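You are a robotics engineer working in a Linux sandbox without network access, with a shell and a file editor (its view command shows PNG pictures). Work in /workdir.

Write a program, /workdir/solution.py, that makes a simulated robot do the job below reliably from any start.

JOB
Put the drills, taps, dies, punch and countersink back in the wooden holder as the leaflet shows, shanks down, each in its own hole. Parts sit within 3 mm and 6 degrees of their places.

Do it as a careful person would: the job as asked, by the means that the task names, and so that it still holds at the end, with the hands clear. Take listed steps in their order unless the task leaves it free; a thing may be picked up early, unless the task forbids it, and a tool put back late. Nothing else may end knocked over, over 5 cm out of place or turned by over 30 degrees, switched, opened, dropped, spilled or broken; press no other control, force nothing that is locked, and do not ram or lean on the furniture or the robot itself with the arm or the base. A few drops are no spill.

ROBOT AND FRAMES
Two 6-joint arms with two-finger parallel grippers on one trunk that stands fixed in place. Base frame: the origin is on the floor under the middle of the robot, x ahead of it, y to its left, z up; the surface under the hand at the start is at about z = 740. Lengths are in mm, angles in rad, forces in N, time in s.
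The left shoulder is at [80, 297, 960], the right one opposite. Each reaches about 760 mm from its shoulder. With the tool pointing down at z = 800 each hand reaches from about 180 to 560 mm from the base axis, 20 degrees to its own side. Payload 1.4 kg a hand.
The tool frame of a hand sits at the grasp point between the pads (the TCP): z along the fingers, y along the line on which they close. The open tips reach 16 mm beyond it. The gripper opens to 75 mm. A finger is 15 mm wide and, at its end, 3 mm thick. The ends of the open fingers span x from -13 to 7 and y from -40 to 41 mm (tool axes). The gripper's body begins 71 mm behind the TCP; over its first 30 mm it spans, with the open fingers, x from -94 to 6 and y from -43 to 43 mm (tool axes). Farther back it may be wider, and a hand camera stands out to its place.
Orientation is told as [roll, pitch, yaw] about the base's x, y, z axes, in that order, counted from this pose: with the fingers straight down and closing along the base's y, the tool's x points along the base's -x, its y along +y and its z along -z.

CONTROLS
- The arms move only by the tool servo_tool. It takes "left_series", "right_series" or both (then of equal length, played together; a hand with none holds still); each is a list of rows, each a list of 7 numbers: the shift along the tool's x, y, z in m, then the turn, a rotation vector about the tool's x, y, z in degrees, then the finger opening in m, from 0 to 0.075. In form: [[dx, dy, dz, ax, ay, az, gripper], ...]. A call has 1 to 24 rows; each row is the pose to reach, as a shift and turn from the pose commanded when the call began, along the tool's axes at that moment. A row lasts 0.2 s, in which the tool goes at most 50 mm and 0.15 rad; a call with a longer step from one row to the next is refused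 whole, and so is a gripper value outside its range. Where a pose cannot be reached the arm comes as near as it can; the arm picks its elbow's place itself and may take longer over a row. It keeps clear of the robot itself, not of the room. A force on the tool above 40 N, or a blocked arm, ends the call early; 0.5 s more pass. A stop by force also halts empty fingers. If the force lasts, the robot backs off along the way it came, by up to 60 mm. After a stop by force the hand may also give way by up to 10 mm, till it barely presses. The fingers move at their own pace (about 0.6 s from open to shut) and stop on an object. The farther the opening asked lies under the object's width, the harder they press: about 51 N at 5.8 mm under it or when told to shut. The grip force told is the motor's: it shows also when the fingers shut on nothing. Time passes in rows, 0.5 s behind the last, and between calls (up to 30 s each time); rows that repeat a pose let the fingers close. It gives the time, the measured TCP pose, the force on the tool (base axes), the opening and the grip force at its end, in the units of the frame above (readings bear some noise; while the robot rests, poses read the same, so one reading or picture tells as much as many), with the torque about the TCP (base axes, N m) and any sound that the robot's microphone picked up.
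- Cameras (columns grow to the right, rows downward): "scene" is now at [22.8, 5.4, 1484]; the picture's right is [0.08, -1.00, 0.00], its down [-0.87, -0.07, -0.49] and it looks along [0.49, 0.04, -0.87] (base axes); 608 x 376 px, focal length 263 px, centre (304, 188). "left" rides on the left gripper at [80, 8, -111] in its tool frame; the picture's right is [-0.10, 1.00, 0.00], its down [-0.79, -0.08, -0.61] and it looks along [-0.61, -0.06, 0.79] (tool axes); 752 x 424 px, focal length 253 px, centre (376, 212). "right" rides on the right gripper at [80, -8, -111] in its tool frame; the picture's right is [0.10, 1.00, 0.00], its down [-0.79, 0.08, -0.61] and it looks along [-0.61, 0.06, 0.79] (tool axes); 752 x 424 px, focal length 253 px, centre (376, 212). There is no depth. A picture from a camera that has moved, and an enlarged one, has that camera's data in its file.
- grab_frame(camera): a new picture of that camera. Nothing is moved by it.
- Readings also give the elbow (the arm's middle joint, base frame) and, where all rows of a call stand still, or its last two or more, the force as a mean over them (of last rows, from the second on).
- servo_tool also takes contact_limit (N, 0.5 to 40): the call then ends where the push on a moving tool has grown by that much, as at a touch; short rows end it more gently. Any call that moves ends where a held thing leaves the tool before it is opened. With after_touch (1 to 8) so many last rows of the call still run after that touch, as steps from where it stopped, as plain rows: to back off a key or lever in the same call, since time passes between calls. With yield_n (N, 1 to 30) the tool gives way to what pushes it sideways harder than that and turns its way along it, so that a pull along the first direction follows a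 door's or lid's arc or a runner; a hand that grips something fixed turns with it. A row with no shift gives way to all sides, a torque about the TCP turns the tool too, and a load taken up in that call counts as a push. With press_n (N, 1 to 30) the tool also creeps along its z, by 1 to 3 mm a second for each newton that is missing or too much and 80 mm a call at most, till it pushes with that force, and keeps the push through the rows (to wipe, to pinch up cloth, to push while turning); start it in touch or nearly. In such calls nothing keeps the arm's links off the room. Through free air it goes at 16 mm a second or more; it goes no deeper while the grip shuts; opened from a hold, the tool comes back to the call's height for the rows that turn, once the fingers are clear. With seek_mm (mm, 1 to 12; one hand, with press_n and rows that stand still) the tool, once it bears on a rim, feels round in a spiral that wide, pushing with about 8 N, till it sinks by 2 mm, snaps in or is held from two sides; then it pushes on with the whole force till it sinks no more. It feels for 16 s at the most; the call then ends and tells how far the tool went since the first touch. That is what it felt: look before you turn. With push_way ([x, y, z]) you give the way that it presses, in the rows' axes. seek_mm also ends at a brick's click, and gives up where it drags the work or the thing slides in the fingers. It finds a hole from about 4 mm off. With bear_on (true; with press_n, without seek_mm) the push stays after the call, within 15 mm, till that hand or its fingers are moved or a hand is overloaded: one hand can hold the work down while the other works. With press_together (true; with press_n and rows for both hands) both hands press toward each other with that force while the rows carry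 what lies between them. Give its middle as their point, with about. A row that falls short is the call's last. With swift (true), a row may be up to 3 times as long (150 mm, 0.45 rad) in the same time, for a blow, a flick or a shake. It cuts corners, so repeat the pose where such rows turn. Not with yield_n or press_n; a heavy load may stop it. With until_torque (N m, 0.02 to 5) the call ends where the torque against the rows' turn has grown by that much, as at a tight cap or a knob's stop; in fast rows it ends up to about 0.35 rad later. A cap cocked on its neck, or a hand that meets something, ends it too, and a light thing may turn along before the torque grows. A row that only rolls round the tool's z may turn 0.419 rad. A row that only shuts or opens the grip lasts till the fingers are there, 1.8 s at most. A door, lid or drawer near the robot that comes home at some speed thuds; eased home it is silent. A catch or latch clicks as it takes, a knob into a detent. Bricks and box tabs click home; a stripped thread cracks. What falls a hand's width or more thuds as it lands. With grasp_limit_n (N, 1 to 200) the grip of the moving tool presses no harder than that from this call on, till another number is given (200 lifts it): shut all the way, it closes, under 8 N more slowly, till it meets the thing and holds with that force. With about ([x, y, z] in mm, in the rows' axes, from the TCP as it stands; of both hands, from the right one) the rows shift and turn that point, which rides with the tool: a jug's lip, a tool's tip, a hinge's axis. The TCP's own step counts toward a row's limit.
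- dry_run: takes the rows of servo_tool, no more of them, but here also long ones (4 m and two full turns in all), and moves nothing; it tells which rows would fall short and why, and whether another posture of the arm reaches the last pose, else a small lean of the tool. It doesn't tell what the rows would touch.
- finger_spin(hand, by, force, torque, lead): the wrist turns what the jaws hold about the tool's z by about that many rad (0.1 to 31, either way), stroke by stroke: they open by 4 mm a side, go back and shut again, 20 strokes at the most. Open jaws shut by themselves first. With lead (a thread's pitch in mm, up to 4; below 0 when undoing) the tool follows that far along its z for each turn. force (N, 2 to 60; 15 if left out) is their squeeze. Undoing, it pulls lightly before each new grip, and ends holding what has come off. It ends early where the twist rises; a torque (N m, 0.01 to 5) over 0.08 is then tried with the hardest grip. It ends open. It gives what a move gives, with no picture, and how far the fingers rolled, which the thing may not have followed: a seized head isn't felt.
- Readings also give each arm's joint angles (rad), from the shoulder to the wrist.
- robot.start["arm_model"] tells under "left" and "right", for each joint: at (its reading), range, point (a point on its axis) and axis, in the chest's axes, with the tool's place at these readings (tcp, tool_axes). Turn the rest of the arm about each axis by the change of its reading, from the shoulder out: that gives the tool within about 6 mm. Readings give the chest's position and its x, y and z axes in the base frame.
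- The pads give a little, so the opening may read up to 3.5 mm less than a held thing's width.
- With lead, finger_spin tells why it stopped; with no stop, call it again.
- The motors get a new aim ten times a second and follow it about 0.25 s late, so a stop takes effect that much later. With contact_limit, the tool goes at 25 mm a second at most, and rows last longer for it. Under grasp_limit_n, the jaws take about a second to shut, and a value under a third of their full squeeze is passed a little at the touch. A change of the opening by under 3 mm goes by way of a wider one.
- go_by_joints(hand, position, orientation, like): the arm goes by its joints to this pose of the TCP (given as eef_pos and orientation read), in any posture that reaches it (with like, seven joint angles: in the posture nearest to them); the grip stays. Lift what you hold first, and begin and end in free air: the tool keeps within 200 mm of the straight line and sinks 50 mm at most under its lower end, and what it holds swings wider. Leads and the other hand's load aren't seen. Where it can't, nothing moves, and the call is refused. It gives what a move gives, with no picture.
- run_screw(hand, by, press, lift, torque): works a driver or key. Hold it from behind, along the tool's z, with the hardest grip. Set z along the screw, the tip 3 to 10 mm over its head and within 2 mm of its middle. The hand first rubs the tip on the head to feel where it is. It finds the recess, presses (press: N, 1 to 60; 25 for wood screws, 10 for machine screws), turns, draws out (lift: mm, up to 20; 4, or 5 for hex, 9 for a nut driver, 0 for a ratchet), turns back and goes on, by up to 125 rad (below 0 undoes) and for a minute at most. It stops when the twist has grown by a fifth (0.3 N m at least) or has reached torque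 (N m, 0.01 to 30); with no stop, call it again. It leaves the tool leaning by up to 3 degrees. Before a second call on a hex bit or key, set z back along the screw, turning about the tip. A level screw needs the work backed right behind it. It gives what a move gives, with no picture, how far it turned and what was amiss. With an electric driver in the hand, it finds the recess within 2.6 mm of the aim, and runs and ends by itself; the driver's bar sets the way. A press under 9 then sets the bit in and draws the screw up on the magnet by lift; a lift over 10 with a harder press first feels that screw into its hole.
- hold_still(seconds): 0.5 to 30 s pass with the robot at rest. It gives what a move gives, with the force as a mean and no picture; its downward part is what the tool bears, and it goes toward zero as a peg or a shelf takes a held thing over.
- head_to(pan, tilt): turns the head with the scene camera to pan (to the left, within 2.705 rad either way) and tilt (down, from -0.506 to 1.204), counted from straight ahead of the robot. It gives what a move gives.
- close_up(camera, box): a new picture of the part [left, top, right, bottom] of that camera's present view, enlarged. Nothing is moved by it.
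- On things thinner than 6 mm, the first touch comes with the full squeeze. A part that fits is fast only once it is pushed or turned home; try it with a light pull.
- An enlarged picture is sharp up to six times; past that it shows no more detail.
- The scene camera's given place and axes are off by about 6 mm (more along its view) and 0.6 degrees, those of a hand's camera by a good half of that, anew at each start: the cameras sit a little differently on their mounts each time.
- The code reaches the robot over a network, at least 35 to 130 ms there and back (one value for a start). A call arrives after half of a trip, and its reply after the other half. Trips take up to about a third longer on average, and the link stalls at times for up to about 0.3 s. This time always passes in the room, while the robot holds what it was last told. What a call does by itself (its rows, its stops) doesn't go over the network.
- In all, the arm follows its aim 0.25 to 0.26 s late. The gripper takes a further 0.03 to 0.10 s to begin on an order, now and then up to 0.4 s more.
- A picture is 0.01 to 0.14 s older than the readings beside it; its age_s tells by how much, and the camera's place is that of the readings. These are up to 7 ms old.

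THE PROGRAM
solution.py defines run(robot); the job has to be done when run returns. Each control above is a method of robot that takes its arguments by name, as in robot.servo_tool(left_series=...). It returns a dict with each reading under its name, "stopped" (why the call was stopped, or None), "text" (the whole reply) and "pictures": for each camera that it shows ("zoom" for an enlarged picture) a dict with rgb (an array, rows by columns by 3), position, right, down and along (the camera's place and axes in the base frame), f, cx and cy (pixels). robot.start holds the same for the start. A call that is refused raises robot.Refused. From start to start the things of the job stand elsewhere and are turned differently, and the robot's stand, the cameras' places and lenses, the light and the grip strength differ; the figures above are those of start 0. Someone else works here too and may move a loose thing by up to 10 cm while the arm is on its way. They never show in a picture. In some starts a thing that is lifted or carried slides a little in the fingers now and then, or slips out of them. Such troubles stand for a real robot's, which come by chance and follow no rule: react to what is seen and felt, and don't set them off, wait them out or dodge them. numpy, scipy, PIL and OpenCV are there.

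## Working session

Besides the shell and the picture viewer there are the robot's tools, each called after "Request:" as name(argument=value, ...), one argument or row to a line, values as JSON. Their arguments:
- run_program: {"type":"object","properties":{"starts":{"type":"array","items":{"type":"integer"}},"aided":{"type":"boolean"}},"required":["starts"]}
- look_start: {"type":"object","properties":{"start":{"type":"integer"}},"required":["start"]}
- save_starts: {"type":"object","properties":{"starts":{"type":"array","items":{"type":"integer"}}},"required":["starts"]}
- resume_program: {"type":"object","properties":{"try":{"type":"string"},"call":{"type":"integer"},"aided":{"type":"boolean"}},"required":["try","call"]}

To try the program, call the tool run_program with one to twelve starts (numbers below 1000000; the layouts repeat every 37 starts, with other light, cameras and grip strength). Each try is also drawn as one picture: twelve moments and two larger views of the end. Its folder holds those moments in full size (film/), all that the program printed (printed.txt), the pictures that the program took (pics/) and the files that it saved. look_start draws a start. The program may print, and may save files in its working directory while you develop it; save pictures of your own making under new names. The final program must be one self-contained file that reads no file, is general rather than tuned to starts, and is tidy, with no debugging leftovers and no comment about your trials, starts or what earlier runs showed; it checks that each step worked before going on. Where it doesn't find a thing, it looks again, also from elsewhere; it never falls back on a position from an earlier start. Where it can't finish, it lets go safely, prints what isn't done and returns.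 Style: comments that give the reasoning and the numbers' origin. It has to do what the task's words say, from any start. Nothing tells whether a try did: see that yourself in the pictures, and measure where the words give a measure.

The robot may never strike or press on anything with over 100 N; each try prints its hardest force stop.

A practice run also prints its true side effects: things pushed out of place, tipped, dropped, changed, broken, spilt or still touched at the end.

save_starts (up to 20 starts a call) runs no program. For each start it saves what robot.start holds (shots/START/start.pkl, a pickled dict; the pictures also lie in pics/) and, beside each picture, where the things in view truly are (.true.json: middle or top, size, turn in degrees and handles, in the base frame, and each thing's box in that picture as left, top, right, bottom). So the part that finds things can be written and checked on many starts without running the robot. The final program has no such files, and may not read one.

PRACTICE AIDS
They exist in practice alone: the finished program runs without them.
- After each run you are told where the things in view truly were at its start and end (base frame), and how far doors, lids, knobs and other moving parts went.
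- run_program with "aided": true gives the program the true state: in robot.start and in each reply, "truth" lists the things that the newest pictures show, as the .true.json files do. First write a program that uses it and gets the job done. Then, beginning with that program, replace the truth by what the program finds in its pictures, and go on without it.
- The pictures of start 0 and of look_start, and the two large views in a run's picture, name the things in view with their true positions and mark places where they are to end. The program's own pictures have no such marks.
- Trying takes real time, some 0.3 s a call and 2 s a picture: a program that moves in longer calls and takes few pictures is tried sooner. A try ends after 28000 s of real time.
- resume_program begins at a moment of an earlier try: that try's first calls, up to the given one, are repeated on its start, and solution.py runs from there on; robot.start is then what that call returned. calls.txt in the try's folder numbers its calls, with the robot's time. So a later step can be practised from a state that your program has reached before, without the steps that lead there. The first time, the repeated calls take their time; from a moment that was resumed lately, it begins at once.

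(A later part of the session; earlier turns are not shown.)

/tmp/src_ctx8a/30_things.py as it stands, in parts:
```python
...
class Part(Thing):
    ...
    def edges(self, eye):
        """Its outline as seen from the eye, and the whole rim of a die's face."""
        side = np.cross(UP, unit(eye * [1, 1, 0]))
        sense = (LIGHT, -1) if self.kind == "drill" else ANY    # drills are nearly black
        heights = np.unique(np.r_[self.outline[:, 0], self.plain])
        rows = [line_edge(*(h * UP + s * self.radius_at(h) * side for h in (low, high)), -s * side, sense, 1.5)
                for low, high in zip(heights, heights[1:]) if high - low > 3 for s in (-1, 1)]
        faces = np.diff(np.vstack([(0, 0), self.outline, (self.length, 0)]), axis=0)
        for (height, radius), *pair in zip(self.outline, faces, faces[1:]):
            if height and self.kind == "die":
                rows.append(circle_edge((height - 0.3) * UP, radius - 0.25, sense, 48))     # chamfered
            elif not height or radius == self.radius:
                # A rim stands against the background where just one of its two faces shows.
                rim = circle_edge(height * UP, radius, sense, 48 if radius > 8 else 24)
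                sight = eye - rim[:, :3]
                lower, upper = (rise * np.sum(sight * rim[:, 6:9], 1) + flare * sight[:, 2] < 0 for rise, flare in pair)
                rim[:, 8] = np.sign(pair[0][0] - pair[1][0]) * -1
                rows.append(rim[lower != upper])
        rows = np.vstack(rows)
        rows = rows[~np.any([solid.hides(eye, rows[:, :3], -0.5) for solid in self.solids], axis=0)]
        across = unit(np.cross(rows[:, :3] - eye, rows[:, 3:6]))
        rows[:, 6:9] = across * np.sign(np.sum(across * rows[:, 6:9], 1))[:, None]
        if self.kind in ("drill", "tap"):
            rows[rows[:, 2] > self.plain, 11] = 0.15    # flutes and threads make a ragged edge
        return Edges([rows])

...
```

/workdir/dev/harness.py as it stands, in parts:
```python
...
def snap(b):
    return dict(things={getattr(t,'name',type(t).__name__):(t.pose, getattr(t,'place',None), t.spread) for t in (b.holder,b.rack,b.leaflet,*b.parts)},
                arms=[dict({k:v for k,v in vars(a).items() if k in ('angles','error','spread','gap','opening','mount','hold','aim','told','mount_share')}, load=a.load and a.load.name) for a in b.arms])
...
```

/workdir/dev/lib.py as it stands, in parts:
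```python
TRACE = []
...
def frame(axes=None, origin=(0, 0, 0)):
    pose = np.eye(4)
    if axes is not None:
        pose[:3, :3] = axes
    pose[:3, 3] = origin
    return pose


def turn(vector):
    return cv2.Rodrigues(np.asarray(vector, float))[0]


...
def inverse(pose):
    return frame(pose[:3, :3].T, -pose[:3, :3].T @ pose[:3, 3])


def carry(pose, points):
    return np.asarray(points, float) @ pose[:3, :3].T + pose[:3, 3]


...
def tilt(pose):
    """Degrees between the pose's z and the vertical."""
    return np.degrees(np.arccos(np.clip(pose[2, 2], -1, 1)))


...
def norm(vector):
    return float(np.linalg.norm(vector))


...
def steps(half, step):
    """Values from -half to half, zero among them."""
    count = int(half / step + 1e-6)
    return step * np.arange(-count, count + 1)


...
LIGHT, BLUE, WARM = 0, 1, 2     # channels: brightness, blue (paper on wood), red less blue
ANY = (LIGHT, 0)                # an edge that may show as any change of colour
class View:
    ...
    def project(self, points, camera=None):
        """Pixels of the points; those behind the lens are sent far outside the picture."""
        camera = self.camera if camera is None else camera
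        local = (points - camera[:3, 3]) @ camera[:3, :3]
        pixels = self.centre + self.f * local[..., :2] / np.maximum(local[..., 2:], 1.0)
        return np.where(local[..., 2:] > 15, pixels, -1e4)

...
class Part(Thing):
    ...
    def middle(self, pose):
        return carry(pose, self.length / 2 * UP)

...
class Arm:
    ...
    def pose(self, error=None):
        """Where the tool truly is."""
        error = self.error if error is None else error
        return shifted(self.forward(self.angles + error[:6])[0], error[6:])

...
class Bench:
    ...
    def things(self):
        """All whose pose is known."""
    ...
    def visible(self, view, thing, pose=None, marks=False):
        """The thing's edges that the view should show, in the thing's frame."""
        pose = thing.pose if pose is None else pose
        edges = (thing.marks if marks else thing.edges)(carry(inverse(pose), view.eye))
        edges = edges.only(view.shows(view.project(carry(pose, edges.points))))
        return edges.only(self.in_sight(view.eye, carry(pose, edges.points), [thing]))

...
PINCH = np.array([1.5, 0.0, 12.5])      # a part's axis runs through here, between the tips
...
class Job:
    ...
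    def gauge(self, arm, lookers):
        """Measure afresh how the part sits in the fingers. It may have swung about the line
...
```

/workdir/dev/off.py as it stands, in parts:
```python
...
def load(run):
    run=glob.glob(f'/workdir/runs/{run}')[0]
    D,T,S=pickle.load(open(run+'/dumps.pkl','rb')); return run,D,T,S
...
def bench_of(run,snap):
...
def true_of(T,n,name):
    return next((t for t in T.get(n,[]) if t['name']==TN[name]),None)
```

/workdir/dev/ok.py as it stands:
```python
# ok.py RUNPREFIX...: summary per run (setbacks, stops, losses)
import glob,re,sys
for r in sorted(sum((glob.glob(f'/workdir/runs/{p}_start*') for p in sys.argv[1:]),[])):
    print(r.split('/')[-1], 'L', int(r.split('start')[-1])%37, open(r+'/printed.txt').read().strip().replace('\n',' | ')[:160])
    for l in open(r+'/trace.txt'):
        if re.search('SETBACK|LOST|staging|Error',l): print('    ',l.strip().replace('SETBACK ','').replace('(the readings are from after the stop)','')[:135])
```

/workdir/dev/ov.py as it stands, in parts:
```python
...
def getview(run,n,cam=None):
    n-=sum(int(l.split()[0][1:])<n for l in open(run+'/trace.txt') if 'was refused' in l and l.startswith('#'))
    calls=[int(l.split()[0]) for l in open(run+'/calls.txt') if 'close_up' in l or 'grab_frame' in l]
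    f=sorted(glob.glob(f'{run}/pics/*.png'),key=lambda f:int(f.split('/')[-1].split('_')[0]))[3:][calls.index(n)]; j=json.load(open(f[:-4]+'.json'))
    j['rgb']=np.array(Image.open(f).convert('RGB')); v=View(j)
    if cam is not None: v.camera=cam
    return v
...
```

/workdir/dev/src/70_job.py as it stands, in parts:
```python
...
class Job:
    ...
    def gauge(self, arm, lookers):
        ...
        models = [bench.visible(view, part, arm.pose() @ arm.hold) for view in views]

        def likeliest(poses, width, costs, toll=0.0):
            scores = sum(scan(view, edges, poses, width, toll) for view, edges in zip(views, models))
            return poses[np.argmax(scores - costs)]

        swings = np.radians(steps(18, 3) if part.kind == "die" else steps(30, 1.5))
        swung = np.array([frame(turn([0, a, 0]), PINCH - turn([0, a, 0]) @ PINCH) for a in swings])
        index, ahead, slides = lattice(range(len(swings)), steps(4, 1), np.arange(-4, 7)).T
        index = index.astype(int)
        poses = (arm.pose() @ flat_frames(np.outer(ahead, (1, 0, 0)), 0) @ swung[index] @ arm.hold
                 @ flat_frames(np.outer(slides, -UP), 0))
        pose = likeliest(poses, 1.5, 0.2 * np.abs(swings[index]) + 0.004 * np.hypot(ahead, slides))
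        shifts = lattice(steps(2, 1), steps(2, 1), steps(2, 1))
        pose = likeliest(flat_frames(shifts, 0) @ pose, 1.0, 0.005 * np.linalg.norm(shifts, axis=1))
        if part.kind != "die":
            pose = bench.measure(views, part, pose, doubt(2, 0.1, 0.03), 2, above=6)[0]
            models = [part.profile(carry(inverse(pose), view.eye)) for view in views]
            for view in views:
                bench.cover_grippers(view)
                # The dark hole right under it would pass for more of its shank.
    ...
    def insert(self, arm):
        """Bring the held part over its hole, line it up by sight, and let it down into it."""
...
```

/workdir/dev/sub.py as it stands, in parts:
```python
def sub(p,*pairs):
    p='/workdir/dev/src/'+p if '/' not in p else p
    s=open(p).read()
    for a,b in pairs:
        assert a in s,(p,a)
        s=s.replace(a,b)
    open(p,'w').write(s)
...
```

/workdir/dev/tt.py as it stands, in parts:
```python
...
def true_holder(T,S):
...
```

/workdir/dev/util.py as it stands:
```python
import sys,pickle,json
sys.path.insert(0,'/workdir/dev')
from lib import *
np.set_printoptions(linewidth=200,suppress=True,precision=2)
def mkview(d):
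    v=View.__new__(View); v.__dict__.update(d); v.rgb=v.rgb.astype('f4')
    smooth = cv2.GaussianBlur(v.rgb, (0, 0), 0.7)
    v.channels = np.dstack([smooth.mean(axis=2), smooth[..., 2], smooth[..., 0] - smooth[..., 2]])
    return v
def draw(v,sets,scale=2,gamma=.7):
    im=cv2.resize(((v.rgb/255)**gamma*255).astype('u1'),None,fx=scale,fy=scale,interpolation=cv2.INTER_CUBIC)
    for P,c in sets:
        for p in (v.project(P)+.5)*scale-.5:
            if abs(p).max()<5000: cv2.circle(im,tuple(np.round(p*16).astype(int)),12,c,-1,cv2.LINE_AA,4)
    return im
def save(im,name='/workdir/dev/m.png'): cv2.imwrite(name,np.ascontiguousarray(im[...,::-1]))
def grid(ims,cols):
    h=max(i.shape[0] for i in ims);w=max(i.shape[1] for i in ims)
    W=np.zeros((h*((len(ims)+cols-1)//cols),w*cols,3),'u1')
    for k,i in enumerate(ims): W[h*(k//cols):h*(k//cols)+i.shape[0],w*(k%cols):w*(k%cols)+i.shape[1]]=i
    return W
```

View /workdir/dev/m.png

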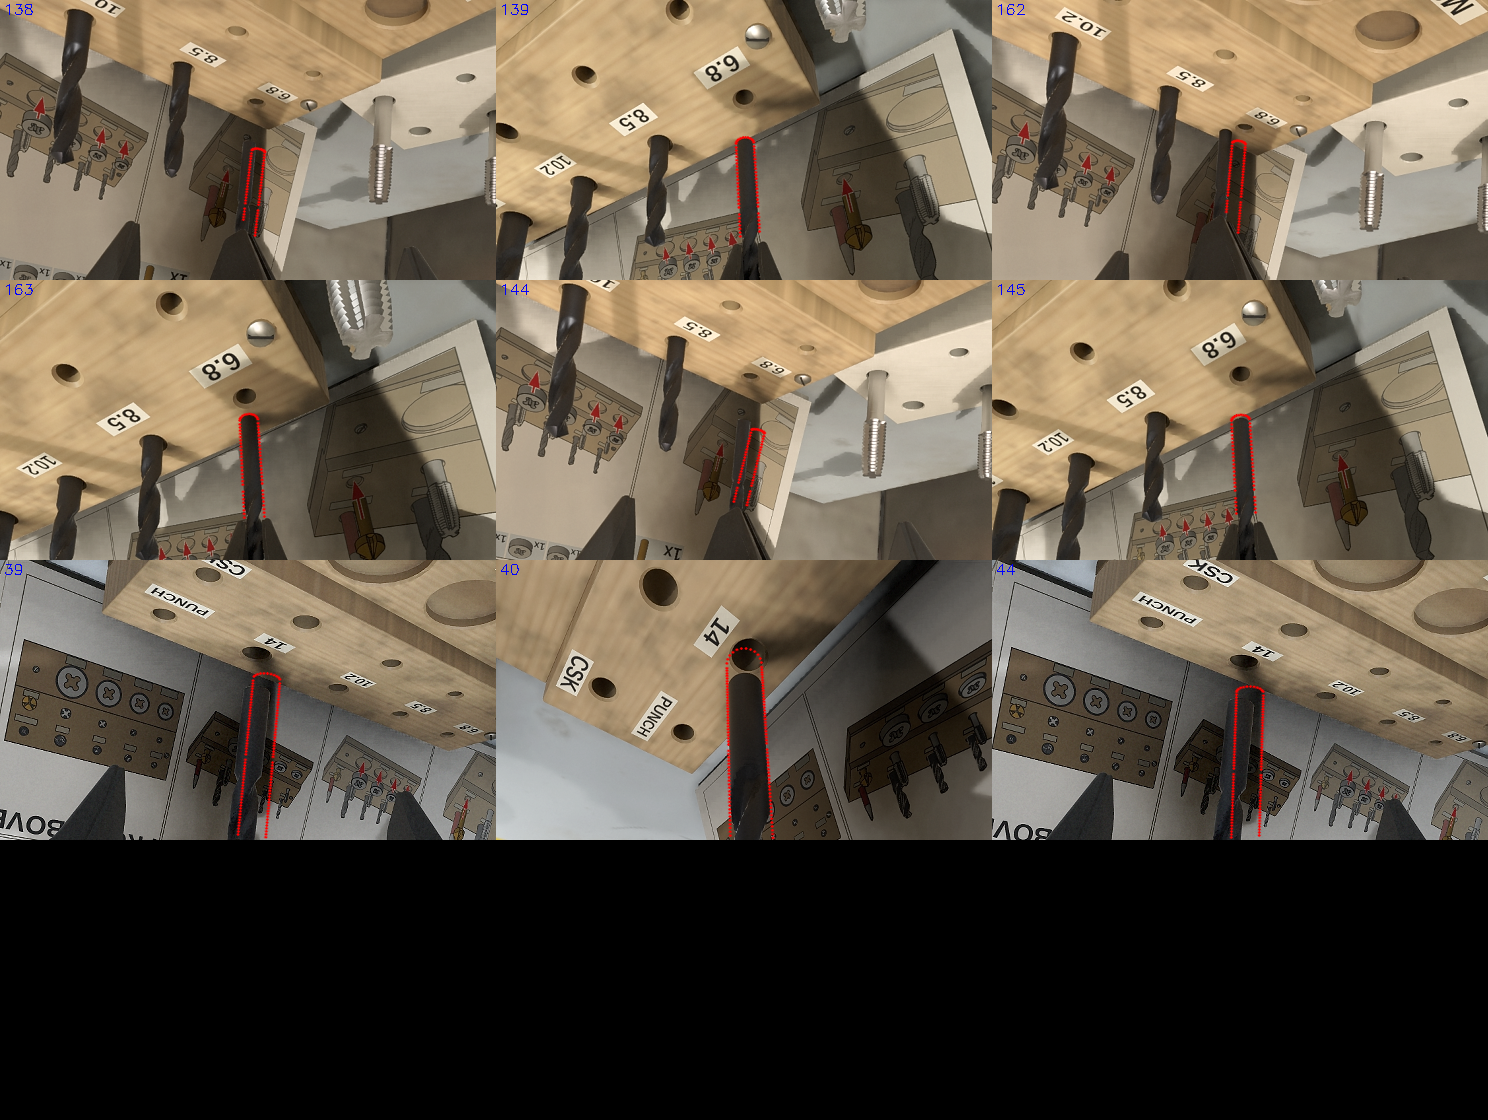

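```bash
cd /workdir/dev; cat src/20_edges.py; sed -n '/    def measure/,/    def examine/p' src/50_bench.py; cat t15.py
```

```text
# ---------------------------------------------------------------------------------------
# Pictures, and matching known edges to them
# ---------------------------------------------------------------------------------------

LIGHT, BLUE, WARM = 0, 1, 2     # channels: brightness, blue (paper on wood), red less blue
ANY = (LIGHT, 0)                # an edge that may show as any change of colour


class View:
    """A picture with its lens. `camera` is the camera's pose, as told until it is fitted."""

    def __init__(self, picture):
        self.rgb = picture["rgb"].astype(np.float32)
        self.size = np.array(self.rgb.shape[1::-1])
        self.f = picture["f"]
        self.centre = np.array([picture["cx"], picture["cy"]]) - 0.5    # in array indices
        axes = np.array([picture["right"], picture["down"], picture["along"]]).T
        self.camera = frame(Rotation.from_matrix(axes).as_matrix(), picture["position"])
        smooth = cv2.GaussianBlur(self.rgb, (0, 0), 0.7)
        self.channels = np.dstack([smooth.mean(axis=2), smooth[..., 2],
                                   smooth[..., 0] - smooth[..., 2]])
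        self.covered = np.zeros(self.rgb.shape[:2], np.uint8)

    @property
    def eye(self):
        return self.camera[:3, 3]

    def project(self, points, camera=None):
        """Pixels of the points; those behind the lens are sent far outside the picture."""
        camera = self.camera if camera is None else camera
        local = (points - camera[:3, 3]) @ camera[:3, :3]
        pixels = self.centre + self.f * local[..., :2] / np.maximum(local[..., 2:], 1.0)
        return np.where(local[..., 2:] > 15, pixels, -1e4)

    def shows(self, pixels, margin=2):
        return np.all((pixels >= margin) & (pixels < self.size - 1 - margin), axis=-1)

    def cover(self, corners):
        """Mark what a convex body hides, so that scan() leaves it out."""
        outline = self.project(corners)
        outline = outline[outline[:, 0] > -1e4].round().astype(np.int32)
        if len(outline) > 2:
            cv2.fillConvexPoly(self.covered, cv2.convexHull(outline), 1)

    def sample(self, pixels):
        if not len(pixels):
            return np.zeros(pixels.shape[:-1] + (3,))
        return cv2.remap(self.channels, pixels.astype(np.float32), None, cv2.INTER_LINEAR,
                         borderMode=cv2.BORDER_REPLICATE)


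class Edges:
    """Points on a thing's edges, each with the edge's direction, the way to its inner side,
    the channel that shows it, whether that rises (1) or falls (-1) toward the inside or may
    do either (0), and a weight."""

    def __init__(self, rows=()):
        self.rows = np.vstack([np.zeros((0, 12)), *rows])
        self.points, self.along, self.inward = np.split(self.rows[:, :9], 3, axis=1)
        self.channel = self.rows[:, 9].astype(int)
        self.rise, self.weight = self.rows[:, 10], self.rows[:, 11]

    def __len__(self):
        return len(self.rows)

    def only(self, keep):
        return Edges([self.rows[keep]])

    def thinned(self, count):
        """About `count` points of equal weight that stand for all."""
        total = np.cumsum(self.weight)
        picks = np.searchsorted(total, (np.arange(count) + 0.5) / count * total[-1])
        return self.only(np.unique(picks))

    def evenly(self, count):
        """About `count` of its points, whatever their weight."""
        return self.only(np.unique(np.linspace(0, len(self) - 1, count).round().astype(int)))

    def placed(self, pose):
        axes = pose[:3, :3].T
        return Edges([np.c_[carry(pose, self.points), self.along @ axes, self.inward @ axes,
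                            self.rows[:, 9:]]])


def edge_rows(points, along, inward, sense, weight):
    same = np.ones((len(points), 1))
    return np.c_[points, same * along, same * inward, same * [*sense, weight]]


def line_edge(start, end, inward, sense, spacing=2.5, weight=1.0):
    start, end = np.asarray(start, float), np.asarray(end, float)
    count = max(2, int(norm(end - start) / spacing))
    share = (np.arange(count)[:, None] + 1.0) / (count + 1)      # corners are left out
    return edge_rows(start + share * (end - start), unit(end - start), inward, sense, weight)


def circle_edge(centre, radius, sense, count, weight=1.0):
    out = ring(count)
    return edge_rows(centre + radius * out, np.cross(UP, out), -out, sense, weight)


def contrast(edges, inner, outer):
    """How well pairs of colours (edge points by samples by channels) suit the edges: as it
    is, and relative to the brightness, so that light and shade count alike."""
    change = inner - outer
    named = np.take_along_axis(change, edges.channel[:, None, None], 2)[..., 0]
    rise = edges.rise[:, None]
    change = np.where(rise == 0, np.hypot(change[..., LIGHT], change[..., WARM]), named * rise)
    return change, change / ((inner + outer)[..., LIGHT] / 2 + 20)


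def scan(view, edges, poses, width, toll=0.0):
    """Score many poses of a thing, from about 0 to 1, by the colours `width` mm to both sides
    of its edges. That finds it from up to `width` off, as a start for fit_edges()."""
    covered = cv2.dilate(view.covered, np.ones((5, 5), np.uint8))
    colours = np.where(covered[..., None], np.nan, view.channels)
    colours = np.pad(colours, ((1, 1), (1, 1), (0, 0)), constant_values=np.nan)
    lens = np.array([[view.f, 0, view.centre[0] + 1.5], [0, view.f, view.centre[1] + 1.5], [0, 0, 1]])
    lens = lens @ inverse(view.camera)[:3]
    sides = [np.c_[edges.points + s * width * edges.inward, np.ones(len(edges))] for s in (1, -1)]
    scores = []
    for batch in np.array_split(poses, 1 + len(poses) * len(edges) // 200000):
        matrices = (lens @ batch).transpose(1, 2, 0).astype(np.float32)
        pair = []
        for points in sides:
            across, down, depth = points.astype(np.float32) @ matrices
            depth = np.maximum(depth, 1e-3)
            pair.append(colours[np.clip(down / depth, 0, view.size[1] + 1).astype(int),
                                np.clip(across / depth, 0, view.size[0] + 1).astype(int)])
        # Grain and stains give contrasts of some 0.03; a true edge's is mostly over 0.2.
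        fits = np.clip(contrast(edges, *pair)[1] / 0.2, -1, 1) - 0.15 * (edges.rise == 0)[:, None]
        scores.append(np.sign(edges.weight) @ np.nan_to_num(fits - toll) / max(len(edges), 1))
    return np.concatenate(scores)


def find_edges(view, edges, camera, reach):
    """Search `reach` pixels to both sides of each edge point. Gives the pixels found, the
    edges' normals there, how far off they lay, and weights that are zero where nothing shows."""
    pixels = view.project(edges.points, camera)
    along = view.project(edges.points + 0.1 * edges.along, camera) - pixels
    inward = view.project(edges.points + 0.1 * edges.inward, camera) - pixels
    normals = unit(along[:, ::-1] * [1, -1])
    normals *= np.where(np.sum(normals * inward, 1) < 0, -1, 1)[:, None]
    way = steps(reach + 0.5, 0.5)
    spots = pixels[:, None] + way[None, :, None] * normals[:, None]
    slope, relative = contrast(edges, *(view.sample(spots + s * normals[:, None]) for s in (1.1, -1.1)))
    peak = (slope[:, 1:-1] >= slope[:, :-2]) & (slope[:, 1:-1] > slope[:, 2:])
    favour = np.exp(-0.5 * (way[1:-1] / reach) ** 2)
    best = np.argmax(np.where(peak, relative[:, 1:-1] * favour, -1), axis=1)
    index = np.arange(len(best))
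    before, top, after = (slope[index, best + k] for k in range(3))
    fine = 0.25 * (before - after) / np.minimum(before - 2 * top + after, -1e-6)
    off = way[best + 1] + np.clip(fine, -0.25, 0.25)
    found = pixels + off[:, None] * normals
    # Grain and wood figure give slopes up to about 0.035; true edges 0.1 and more.
    weights = np.clip((relative[index, best + 1] - 0.035) / 0.1, 0, 1) * peak[index, best] * view.shows(found)
    return found, normals, off, weights * edges.weight


def fit_edges(sightings, place, start, prior, first, guess=None):
    """Fit parameters so that the edges of each (view, edges) meet the picture's. place(parameters)
    gives the camera's pose in the frame of each; prior is the inverse covariance round `start`.
    The search begins `first` pixels of a plain picture wide, from the cameras `guess` if given.
    Gives the parameters, their covariance, and for each sighting the share of edges met."""
    views, models = zip(*sightings)
    owner = np.concatenate([np.full(len(edges), index) for index, edges in enumerate(models)])
    # Blur makes bright things look a pixel or so too wide: each sighting may swell or shrink.
    count, swell = len(start), np.eye(len(models))[owner]
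    start, prior = np.r_[start, np.zeros(len(models))], block_diag(prior, np.eye(len(models)))
    values = start
    for reaches in np.geomspace([first * v.f / 253 for v in views], [1.7 + v.f / 1000 for v in views], 4):
        cameras, guess, reach = guess or place(values[:count]), None, reaches[owner]
        hits = map(find_edges, views, models, cameras, reaches)
        found, normals, off, weights = (np.concatenate(column) for column in zip(*hits))

        def misses(trial):
            pixels = map(View.project, views, [edges.points for edges in models], place(trial[:count]))
            return np.sum((np.vstack(list(pixels)) - found) * normals, axis=1) + swell @ trial[count:]

        miss = misses(values)
        slopes = np.array([misses(values + 1e-5 * e) - miss for e in np.eye(len(values))]).T / 1e-5
        for _ in range(4):
            robust = weights / (1 + (off / (0.35 * reach)) ** 2) ** 2
            # Neighbouring points err alike, so each counts as good to one pixel only.
            information = prior + slopes.T @ (robust[:, None] * slopes)
            step = -np.linalg.solve(information, slopes.T @ (robust * miss) + prior @ (values - start))
            values = values + step
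            off = miss = miss + slopes @ step
    wanted = np.concatenate([edges.weight for edges in models])
    met = np.minimum(2 * weights, wanted) * (np.abs(miss) < 0.5 * reach)
    return values[:count], np.linalg.inv(information)[:count, :count], met @ swell / (wanted @ swell)


    def measure(self, views, thing, pose, spread, first=4, above=-1.0, slack=0.0):
        """Fit a thing, thought to be at pose, to views whose cameras are known (to `slack` mm),
        leaving out what is lower on it than `above`. Gives its new pose and covariance, the share of
        its visible edges that were met in each view of it, and the share that is visible at best."""
        sightings = [(view, self.visible(view, thing, pose)) for view in views]
        sightings = [(view, edges.only(edges.points[:, 2] > above)) for view, edges in sightings]
        sightings = [(view, edges) for view, edges in sightings if len(edges) >= 8]
        if not sightings:
            return pose, spread, [0.0], 0.0
        spread = block_diag(spread, *[np.eye(3) * slack ** 2] * (len(sightings) if slack else 0))

        def place(values):
            shifts = values[6:].reshape(-1, 3) if slack else np.zeros((len(sightings), 3))
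            return [inverse(nudged(pose, values[:6])) @ shifted(view.camera, shift)
                    for (view, _), shift in zip(sightings, shifts)]

        step, spread, shares = fit_edges(sightings, place, np.zeros(len(spread)), np.linalg.inv(spread), first)
        shown = max(self.shown(view, thing, pose) for view, _ in sightings)
        return nudged(pose, step[:6]), spread[:6, :6], shares, shown

    # --- finding ---

    def holder_candidates(self, view):
        """Likely poses of the holder with their scores: within the arms' reach, its front
        toward the robot."""
        grid = lattice(np.arange(250, 751, 8), np.arange(-150, 501, 8), [BENCH_Z], np.radians(steps(72, 4)))
        poses = flat_frames(grid[:, :3], grid[:, 3])
        middle = ((HOLDER_FRONT + HOLDER_BACK) / 2, (HOLDER_LEFT + HOLDER_RIGHT) / 2, 0)
        found = []
        for _, pose in peaks(poses, scan(view, self.holder.outline(), poses, 9), 5, 25):
            near = poses_round(pose, 24, 3, steps(8, 1), middle)
            edges = self.holder.edges(carry(inverse(pose), view.eye)).thinned(200)
            found += peaks(near, scan(view, edges, near, 3.5), 1, 0)
        return found

    def find_leaflet(self, view):
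        """It stands behind the holder, about square to it. All views so far count; until they
        show it, it is taken to stand as near as it can."""
        grid = lattice(np.arange(55, 160, 4), np.arange(-220, 20, 4), [0], np.radians(steps(10, 1)))
        poses = self.holder.pose @ flat_frames(grid[:, :3], grid[:, 3])
        self.leaflet.votes = self.leaflet.votes + scan(view, self.leaflet.edges(None), poses, 5)
        score, pose = peaks(poses, self.leaflet.votes, 1, 0)[0]
        trace("leaflet", score, carry(inverse(self.holder.pose), pose[:3, 3]))
        self.leaflet.pose = pose if score > 0.4 else self.holder.pose @ frame(None, (HOLDER_BACK, -100, 0))

    def find_rack(self, view):
        """Search the bench to the left of the holder, or round the rack's last place."""
        rack, last = self.rack, self.rack.pose
        if last is None:
            poses = poses_round(self.holder.pose @ frame(None, (-50, 190, 0)), 170, 5, steps(90, 3))
        else:
            poses = poses_round(last, 130, 5, steps(45, 3))
        found = []
        for _, rough in peaks(poses, scan(view, rack.marks(None), poses, 4), 4, 12):
            near = poses_round(rough, 6, 1.5, steps(3, 1))
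            rough = near[np.argmax(scan(view, rack.marks(None), near, 2))]
            # Its outline looks alike from both ends; the parts in it tell them apart.
            for flip in (0, np.pi)[:2 if last is None else 1]:
                rack.put(rough @ flat_frame(0, 0, 0, flip))
                pose, spread, (share,), shown = self.measure([view], rack, rack.pose, doubt(4, yaw=0.03))
                rack.put(pose)
                standing = [self.measure([view], part, part.pose, doubt(0.7), first=2)[2:]
                            for part in rack.parts if part.place == "rack"]
                found.append((share + sum(met[0] * seen for met, seen in standing) / 9, share, shown, pose, spread))
        trace("rack", *[np.array(f[:3]) for f in found])
        _, share, shown, pose, spread = max(found, key=lambda entry: entry[0] * min(entry[2], 0.4))
        good = share > 0.55 and shown > 0.3
        rack.put(pose if good else last)
        if good:
            rack.spread = spread + doubt(1, yaw=0.005)
        return good

    def free_spots(self, step, margin, but=None):
        """A grid over our part of the bench, without what lies within `margin` of a thing."""
        spots = lattice(np.arange(BENCH_FRONT + 5, BENCH_BACK, step), np.arange(BENCH_RIGHT, BENCH_LEFT, step), [0])
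        spots = carry(self.holder.pose, spots)
        for thing in self.things()[1:]:
            if thing is not but and getattr(thing, "place", "loose") == "loose":
                local = carry(inverse(thing.pose), spots + 2 * UP)
                for solid in thing.solids:
                    free = (local @ solid.normals.T + solid.levels).max(axis=1) > margin
                    local, spots = local[free], spots[free]
        return spots

    def examine(self, arm, view, part, rough, level):
# gauge with perturbed priors
from off import *
import lib
rng=np.random.default_rng(0)
def cases(runs):
    for r in runs:
        run,D,T,S=load(r)
        for fn,side,vs,snap,*_ in D:
            if fn=='gauge': yield run,side,vs,snap,T
def trial(run,side,vs,snap,views,slide,swing):
    B,J=bench_of(run,snap); arm=B.arms[side=='right']
    arm.hold=frame(turn([0,swing,0]),PINCH-turn([0,swing,0])@PINCH)@arm.hold@frame(None,(0,0,slide)); B.things()
    J.views_of_load=lambda *a:views
    try: J.gauge(arm,None)
    except Setback: return None,arm
    return arm.pose()@arm.hold,arm
if __name__=='__main__':
  import os; lib.TOLL=float(os.environ.get('TOLL',.15))
  bad=0;n=0
  for run,side,vs,snap,T in cases(sys.argv[2:]):
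    name=snap['arms'][side=='right']['load']
    if sys.argv[1] not in name+' all': continue
    views=[getview(run,*v) for v in vs]; t=true_of(T,vs[-1][0],name) or true_of(T,vs[0][0],name)
    ref,arm=trial(run,side,vs,snap,views,0,0); o=[]
    if ref is None: print(run[-6:],name,'REF FAILED'); continue
    dz=carry(ref,arm.load.length/2*UP)[2]-(t['centre'][2] if t else np.nan); tilt=np.degrees(np.arccos(ref[2,2]))
    for slide,swing in ((3,0),(7,.05),(12,-.1),(18,0),(0,.3)):
        if arm.load.kind=='die': slide/=4
        p,_=trial(run,side,vs,snap,views,slide,swing); n+=1
        e=99 if p is None else norm(p[:3,3]-ref[:3,3])
        if e>1.5: bad+=1; o.append(f'{slide}/{swing}:{e:.0f}')
    if o or abs(dz)>1.5 or t and abs(tilt-t['tilt'])>2: print(run[-6:],vs[0][0],name,f'dz {dz:.1f} tilt {tilt:.0f}/{t and t["tilt"]}',*o)
  print('bad',bad,'of',n)
```

```bash
cd /workdir/dev; export OMP_NUM_THREADS=1; cat > t47.py <<'E'
# t47.py KIND [slide swing]: first gauge after each pick vs truth
from off import *
from tt import true_holder
import lib, os, multiprocessing as mp
KIND=sys.argv[1]; PERT=[(0,0)]+([(7,.05),(13,-.15)] if len(sys.argv)>2 else [])
def one(r):
    run,D,T,S=load(r); Ht=inverse(true_holder(T,S)); out=[]; last=None
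    for fn,side,vs,snap,*_ in D:
        if fn=='examine': last=None
        if fn!='gauge': continue
        name=snap['arms'][side=='right']['load']
        if name==last: continue
        last=name
        if not any(k in name for k in KIND.split(',')): continue
        t=true_of(T,vs[-1][0],name) or true_of(T,vs[0][0],name)
        if not t: continue
        for slide,swing in PERT:
            views=[getview(run,*v) for v in vs]
            B,J=bench_of(run,snap); arm=B.arms[side=='right']; H=inverse(B.holder.pose)
            if not hasattr(J,'setbacks'): J.setbacks=0
            c0=carry(H,arm.load.middle(arm.pose()@arm.hold))-carry(Ht,t['centre'])
            if slide and norm(c0)>3.5: continue
            arm.hold=frame(turn([0,swing,0]),PINCH-turn([0,swing,0])@PINCH)@arm.hold@frame(None,(0,0,slide)); B.things()
            J.views_of_load=lambda *a:views; lib.TRACE.clear(); ok=True
            try: J.gauge(arm,[None]*len(views))
            except Setback: ok=False
            p=arm.pose()@arm.hold; c=carry(H,arm.load.middle(p))-carry(Ht,t['centre'])
            out.append((r,vs[0][0],name,len(vs),slide,ok,c0,c,tilt(p)-t['tilt'],[l for l in lib.TRACE if l.startswith('load')][-1][:18]))
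    return out
if __name__=='__main__':
    runs=[r.split('/')[-1] for r in sorted(glob.glob('/workdir/runs/0[23]*_start*')) if os.path.exists(r+'/dumps.pkl') and int(r.split('/')[-1][:3]) in (26,27,28,29,33,34,35,36)]
    with mp.Pool(2) as P: R=sum(P.map(one,runs,1),[])
    bad=[x for x in R if not x[5] or norm(x[7][:2])>2.3 or abs(x[7][2])>2.5 or abs(x[8])>2.2]
    for x in bad[:28]: print(x[0],x[1],x[2],x[3],'sl',x[4],'ok' if x[5] else 'FAIL',x[6].round(1),x[7].round(1),round(x[8],1),x[9])
    for s,_ in PERT: print('slide',s,'n',sum(x[4]==s for x in R),'fail',sum(x[4]==s and not x[5] for x in bad),'wrong',sum(x[4]==s and x[5] for x in bad))
    C=np.array([x[6] for x in R if x[4]==0]); print('prior |err| pct 50,90,97',np.percentile(np.c_[np.linalg.norm(C[:,:2],axis=1),C[:,2]],[3,50,90,97],axis=0).round(1).tolist())
E
time python3 t47.py drill p
```

```text
027_start62 67 14 mm drill 2 sl 0 ok [-1.1 -6.4 -1.5] [-5.4 -3.2  2. ] 1.6 load [1 0.7] [-5.6
027_start69 135 8.5 mm drill 2 sl 0 ok [-0.3 -0.9 -1.7] [-1.5 -0.2 -3.3] 0.4 load [0.99 0.74] [
027_start69 135 8.5 mm drill 2 sl 7 ok [-0.3 -0.9 -1.7] [-1.5 -0.2 -3.4] 0.4 load [0.99 0.73] [
027_start69 135 8.5 mm drill 2 sl 13 ok [-0.3 -0.9 -1.7] [-1.5 -0.2 -3.3] 0.4 load [0.99 0.74] [
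027_start72 75 10.2 mm drill 2 sl 0 ok [-0.2 -0.1 -1.1] [-3.1  1.9 -6.1] 1.0 load [0.97 0.74] [
027_start72 75 10.2 mm drill 2 sl 7 ok [-0.2 -0.1 -1.1] [-3.1  1.9 -6.1] 1.0 load [0.97 0.74] [
027_start72 75 10.2 mm drill 2 sl 13 ok [-0.2 -0.1 -1.1] [-3.1  1.9 -6.1] 1.0 load [0.97 0.74] [
029_start50 41 14 mm drill 2 sl 0 FAIL [ 0.8 -0.7 -1.8] [ 0.8 -0.7 -1.8] -0.3 load [0.46 0.27] [
029_start50 41 14 mm drill 2 sl 7 FAIL [ 0.8 -0.7 -1.8] [-0.1  0.1  5.3] 2.5 load [0.23 0.66] [
029_start50 41 14 mm drill 2 sl 13 ok [ 0.8 -0.7 -1.8] [-2.2  2.6 11.7] 7.7 load [0.49 0.64] [
029_start58 147 6.8 mm drill 2 sl 13 FAIL [-1.2  0.7 -0.6] [-0.3  0.2 12.3] 6.4 load [0.28 0.93] [
033_start111 39 14 mm drill 2 sl 0 FAIL [ 0.4 -0.3 -2.5] [ 0.4 -0.3 -2.5] -0.5 load [0.26 0.66] [
033_start111 39 14 mm drill 2 sl 7 FAIL [ 0.4 -0.3 -2.5] [-0.5  0.5  4.6] 2.4 load [0.28 0.96] [
033_start111 39 14 mm drill 2 sl 13 FAIL [ 0.4 -0.3 -2.5] [ 2.7 -2.5 10.5] 7.1 load [0.28 0.93] [
033_start112 138 6.8 mm drill 2 sl 0 FAIL [-0.6  0.5 -1.4] [-0.6  0.5 -1.4] 0.1 load [0.22 0.98] [
033_start112 138 6.8 mm drill 2 sl 7 ok [-0.6  0.5 -1.4] [-1.9  1.4  6.8] 10.4 load [0.38 0.98] [
033_start112 138 6.8 mm drill 2 sl 13 ok [-0.6  0.5 -1.4] [-6.2  3.7  6.4] 0.7 load [0.63 0.98] [
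slide 0 n 124 fail 3 wrong 3
slide 7 n 120 fail 2 wrong 3
slide 13 n 120 fail 2 wrong 4
prior |err| pct 50,90,97 [[0.1, -2.4], [0.7, -1.3], [1.5, -0.3], [2.0, 1.2]]
real	0m28.618s
user	0m52.309s
sys	0m1.955s
```

```bash
cd /workdir/dev; export OMP_NUM_THREADS=1; cat > t48.py <<'E'
# t48.py run:call ... : replay gauge, overlay prior (green) and result (red)
from off import *
ims=[]
for a in sys.argv[1:]:
    r,n=a.split(':'); run,D,T,S=load(r)
    fn,side,vs,snap=next(d for d in D if d[0]=='gauge' and d[2][0][0]==int(n))[:4]
    views=[getview(run,*v) for v in vs]; B,J=bench_of(run,snap); arm=B.arms[side=='right']; p0=arm.pose()@arm.hold
    J.views_of_load=lambda *a:views; got=[]; m=B.measure
    def mm(*a,**k):
        o=m(*a,**k); got.append(o[0]); return o
    B.measure=mm
    try: J.gauge(arm,[None]*len(views))
    except Setback: pass
    del B.measure
    for v in views:
        E=[(carry(p,B.visible(v,arm.load,p).points),c) for p,c in ((p0,(0,255,0)),(got[-1],(255,0,0)))]
        im=draw(v,[(e[::2],c) for e,c in E],1.0,.6); c=v.project(E[0][0]).mean(0).astype(int)
        x=np.clip(c[0]-110,0,im.shape[1]-220); y=np.clip(c[1]-130,0,im.shape[0]-260); ims.append(np.ascontiguousarray(im[y:y+260,x:x+220]))
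save(grid(ims,6))
E
python3 t48.py 027_start72:75 027_start69:135 027_start62:67 029_start50:41 033_start111:39 033_start112:138
```

```text
(no output)
```

View /workdir/dev/m.png

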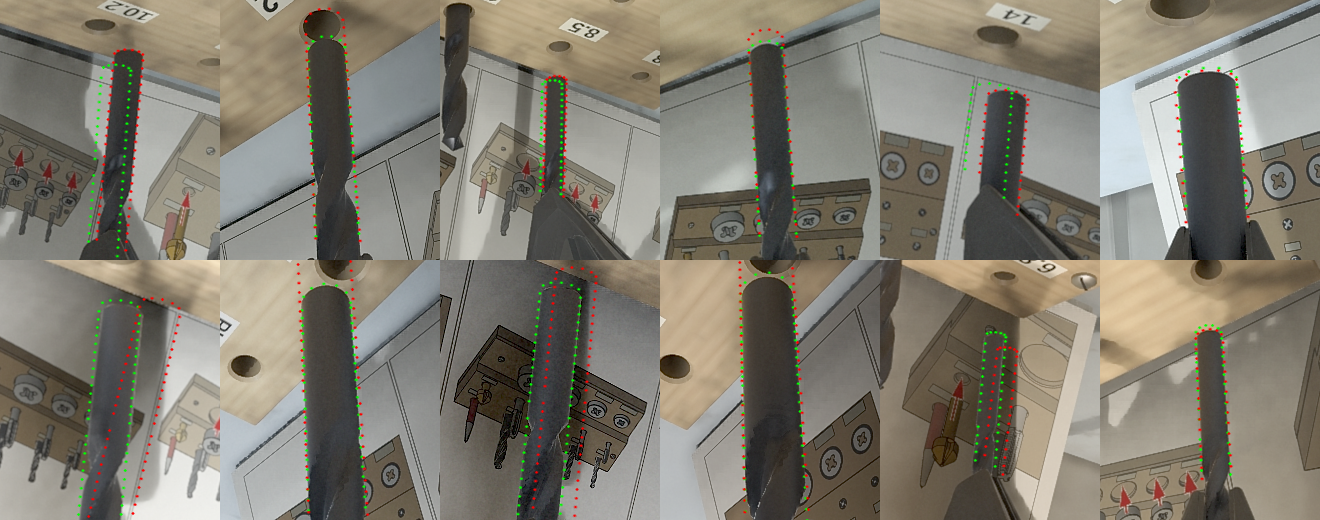

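```bash
cd /workdir/dev; export OMP_NUM_THREADS=1; sed -i 's/in (26,27,28,29,33,34,35,36)/in (26,28,29,33,34,35,36)/' t47.py; python3 - <<'E'
import sys; sys.path.insert(0,'/workdir/dev')
from sub import *
sub('30_things.py',("""        sense = (LIGHT, -1) if self.kind == "drill" else ANY    # drills are nearly black
""","""        # Drills are nearly black, but a held one may stand against its own shadow on the leaflet.
        sense = (LIGHT, -1) if self.kind == "drill" and self.place != "hand" else ANY
"""))
E
./build.sh dev/harness.py; python3 t47.py drill p
```

```text
026_start52 134 8.5 mm drill 2 sl 13 ok [ 1.2 -0.7 -1.7] [-6.8  2.4  9.1] 2.3 load [0.83 0.96] [
026_start64 122 8.5 mm drill 2 sl 13 ok [ 0.3 -0.5 -1.1] [ 4.  -3.1 -6.1] 16.7 load [0.42 0.71] [
029_start66 165 6.8 mm drill 2 sl 13 ok [-0.7  0.1 -0.3] [ 2.3 -1.4 18.3] 7.8 load [0.67 0.74] [
033_start112 138 6.8 mm drill 2 sl 7 ok [-0.6  0.5 -1.4] [-6.1  3.7  6.5] 0.9 load [0.68 0.98] [
033_start112 138 6.8 mm drill 2 sl 13 ok [-0.6  0.5 -1.4] [-6.1  3.7  6.6] 1.0 load [0.64 0.98] [
033_start117 139 6.8 mm drill 2 sl 13 ok [-1.3  0.7 -0.6] [-5.9  2.7  7.1] 0.0 load [0.7 0.98] [-
033_start122 152 6.8 mm drill 2 sl 13 ok [-1.4  0.5 -0.2] [-6.2  2.9  5.9] 0.3 load [0.68 0.98] [
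slide 0 n 99 fail 0 wrong 0
slide 7 n 97 fail 0 wrong 1
slide 13 n 97 fail 0 wrong 6
prior |err| pct 50,90,97 [[0.2, -2.4], [0.7, -1.3], [1.4, -0.3], [2.0, 1.2]]
```

```bash
cd /workdir/dev; export OMP_NUM_THREADS=1; python3 - <<'E'
import sys; sys.path.insert(0,'/workdir/dev')
from sub import *
sub('70_job.py',("steps(4, 1), np.arange(-4, 7)).T","steps(4, 1), np.arange(-4, 7 if part.kind == \"die\" else 18)).T"),
("0.2 * np.abs(swings[index]) + 0.004 * np.hypot(ahead, slides))","0.2 * np.abs(swings[index]) + 0.006 * ahead ** 2 + 0.004 * np.abs(slides))"))
E
./build.sh dev/harness.py; python3 t47.py drill p; python3 t47.py tap,punch,counter p;  python3 t47.py die
```

```text
slide 0 n 99 fail 0 wrong 0
slide 7 n 97 fail 0 wrong 0
slide 13 n 97 fail 0 wrong 0
prior |err| pct 50,90,97 [[0.2, -2.4], [0.7, -1.3], [1.4, -0.3], [2.0, 1.2]]
028_start69 216 punch 2 sl 7 ok [ 0.1 -0.3 -1.4] [-0.1  0.  -9.4] -0.1 load [0.93 0.87] [
029_start50 216 punch 2 sl 13 ok [ 0.7 -1.1 -1.4] [ 0.3 -0.6 -5.2] 0.2 load [0.81 0.85] [
029_start50 253 M16 tap 2 sl 13 ok [ 0.7  0.2 -1.2] [-0.2  2.3  3.9] -0.2 load [0.71 0.84] [
029_start61 234 M12 tap 2 sl 13 ok [ 0.4 -0.4 -2.6] [-4.6  2.3  2.7] 11.4 load [0.33 0.63] [
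033_start112 408 M8 tap 2 sl 0 ok [ 0.3 -0.1 -2.2] [ 0.1  0.1 -3.7] 5.4 load [0.66 0.57] [
033_start112 408 M8 tap 2 sl 7 ok [ 0.3 -0.1 -2.2] [ 0.1  0.  -3.6] 5.3 load [0.64 0.57] [
033_start112 408 M8 tap 2 sl 13 ok [ 0.3 -0.1 -2.2] [ 0.1  0.  -3.6] 5.1 load [0.68 0.58] [
slide 0 n 143 fail 0 wrong 1
slide 7 n 143 fail 0 wrong 2
slide 13 n 143 fail 0 wrong 4
prior |err| pct 50,90,97 [[0.2, -2.7], [0.7, -1.5], [1.3, -0.4], [1.9, 0.2]]
026_start64 525 M8 die 1 sl 0 ok [-2.1 -2.8  0.4] [-1.6 -2.6  0.6] 0.3 load [0.83] [0.55 
029_start50 487 M10 die 1 sl 0 ok [-1.1 -1.5  0.2] [-1.7 -2.   0.9] -0.4 load [0.91] [-0.49
029_start50 537 M8 die 1 sl 0 ok [-2.5 -2.1  1.3] [-2.1 -1.9  1. ] -0.0 load [0.85] [0.48 
033_start119 515 M8 die 1 sl 0 ok [-1.9 -2.7  0. ] [-1.3 -2.1  0.7] -0.3 load [0.83] [0.52 
033_start122 475 M8 die 2 sl 0 ok [ 1.5 -0.6 -0.2] [ 3.1  0.9 -1.4] 0.5 load [0.96 0.79] [
slide 0 n 97 fail 0 wrong 5
prior |err| pct 50,90,97 [[0.2, -1.7], [1.4, -0.2], [2.6, 0.6], [3.3, 2.2]]
```

```bash
cd /workdir/dev; export OMP_NUM_THREADS=1; cp src/70_job.py /tmp/70.bak; sed -i 's/7 if part.kind == "die" else 18/7 if part.kind != "drill" else 18/' src/70_job.py; ./build.sh; python3 t47.py tap,punch,counter p | tail -12; cp /tmp/70.bak src/70_job.py; ./build.sh dev/harness.py; python3 t48.py 033_start112:408 028_start69:216 029_start61:234
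```

```text
033_start112 408 M8 tap 2 sl 0 ok [ 0.3 -0.1 -2.2] [ 0.1  0.1 -3.7] 5.4 load [0.66 0.57] [
033_start112 408 M8 tap 2 sl 7 ok [ 0.3 -0.1 -2.2] [ 0.1  0.  -3.6] 5.3 load [0.64 0.57] [
033_start112 408 M8 tap 2 sl 13 ok [ 0.3 -0.1 -2.2] [ 0.1  0.  -3.6] 5.1 load [0.68 0.58] [
033_start116 219 M16 tap 2 sl 13 ok [-1.  -0.7 -0.9] [ 3.1 -2.  -0.7] 0.6 load [0.5 0.8] [-1
033_start116 404 countersink 2 sl 13 ok [-1.2  1.1  0.3] [-1.5  0.4  1.1] 2.6 load [0.41 0.82] [
033_start117 328 countersink 2 sl 13 ok [-1.4  2.3 -0.7] [-0.9  2.3  8.8] 4.9 load [0.31 0.73] [
033_start119 241 M12 tap 2 sl 13 FAIL [ 0.8 -0.1 -1.6] [ 2.4 -1.1 11.3] 8.5 load [0.3 0.7] [-1
033_start121 277 M12 tap 2 sl 13 ok [ 0.3  0.2 -1.2] [-3.7  3.1 12.1] 15.8 load [0.5 0.78] [-
slide 0 n 143 fail 0 wrong 1
slide 7 n 143 fail 0 wrong 3
slide 13 n 143 fail 1 wrong 17
prior |err| pct 50,90,97 [[0.2, -2.7], [0.7, -1.5], [1.3, -0.4], [1.9, 0.2]]
```

```bash
cd /workdir; tail -c 300 solution.py | head -3
```

```text
'))
        pickle.dump((DUMPS, TRUTH, snap(b)), open('dumps.pkl', 'wb'))
        print('calls', R.n, 'clock', round(R.clock), 'real', round(time.time() - t0), 'seated', sum(p.place == 'seat' for p in b.parts), 'setbacks', sum('SETBACK' in l for l in TRACE), 'lost', sum('LOST' in l for l in TRACE))
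```

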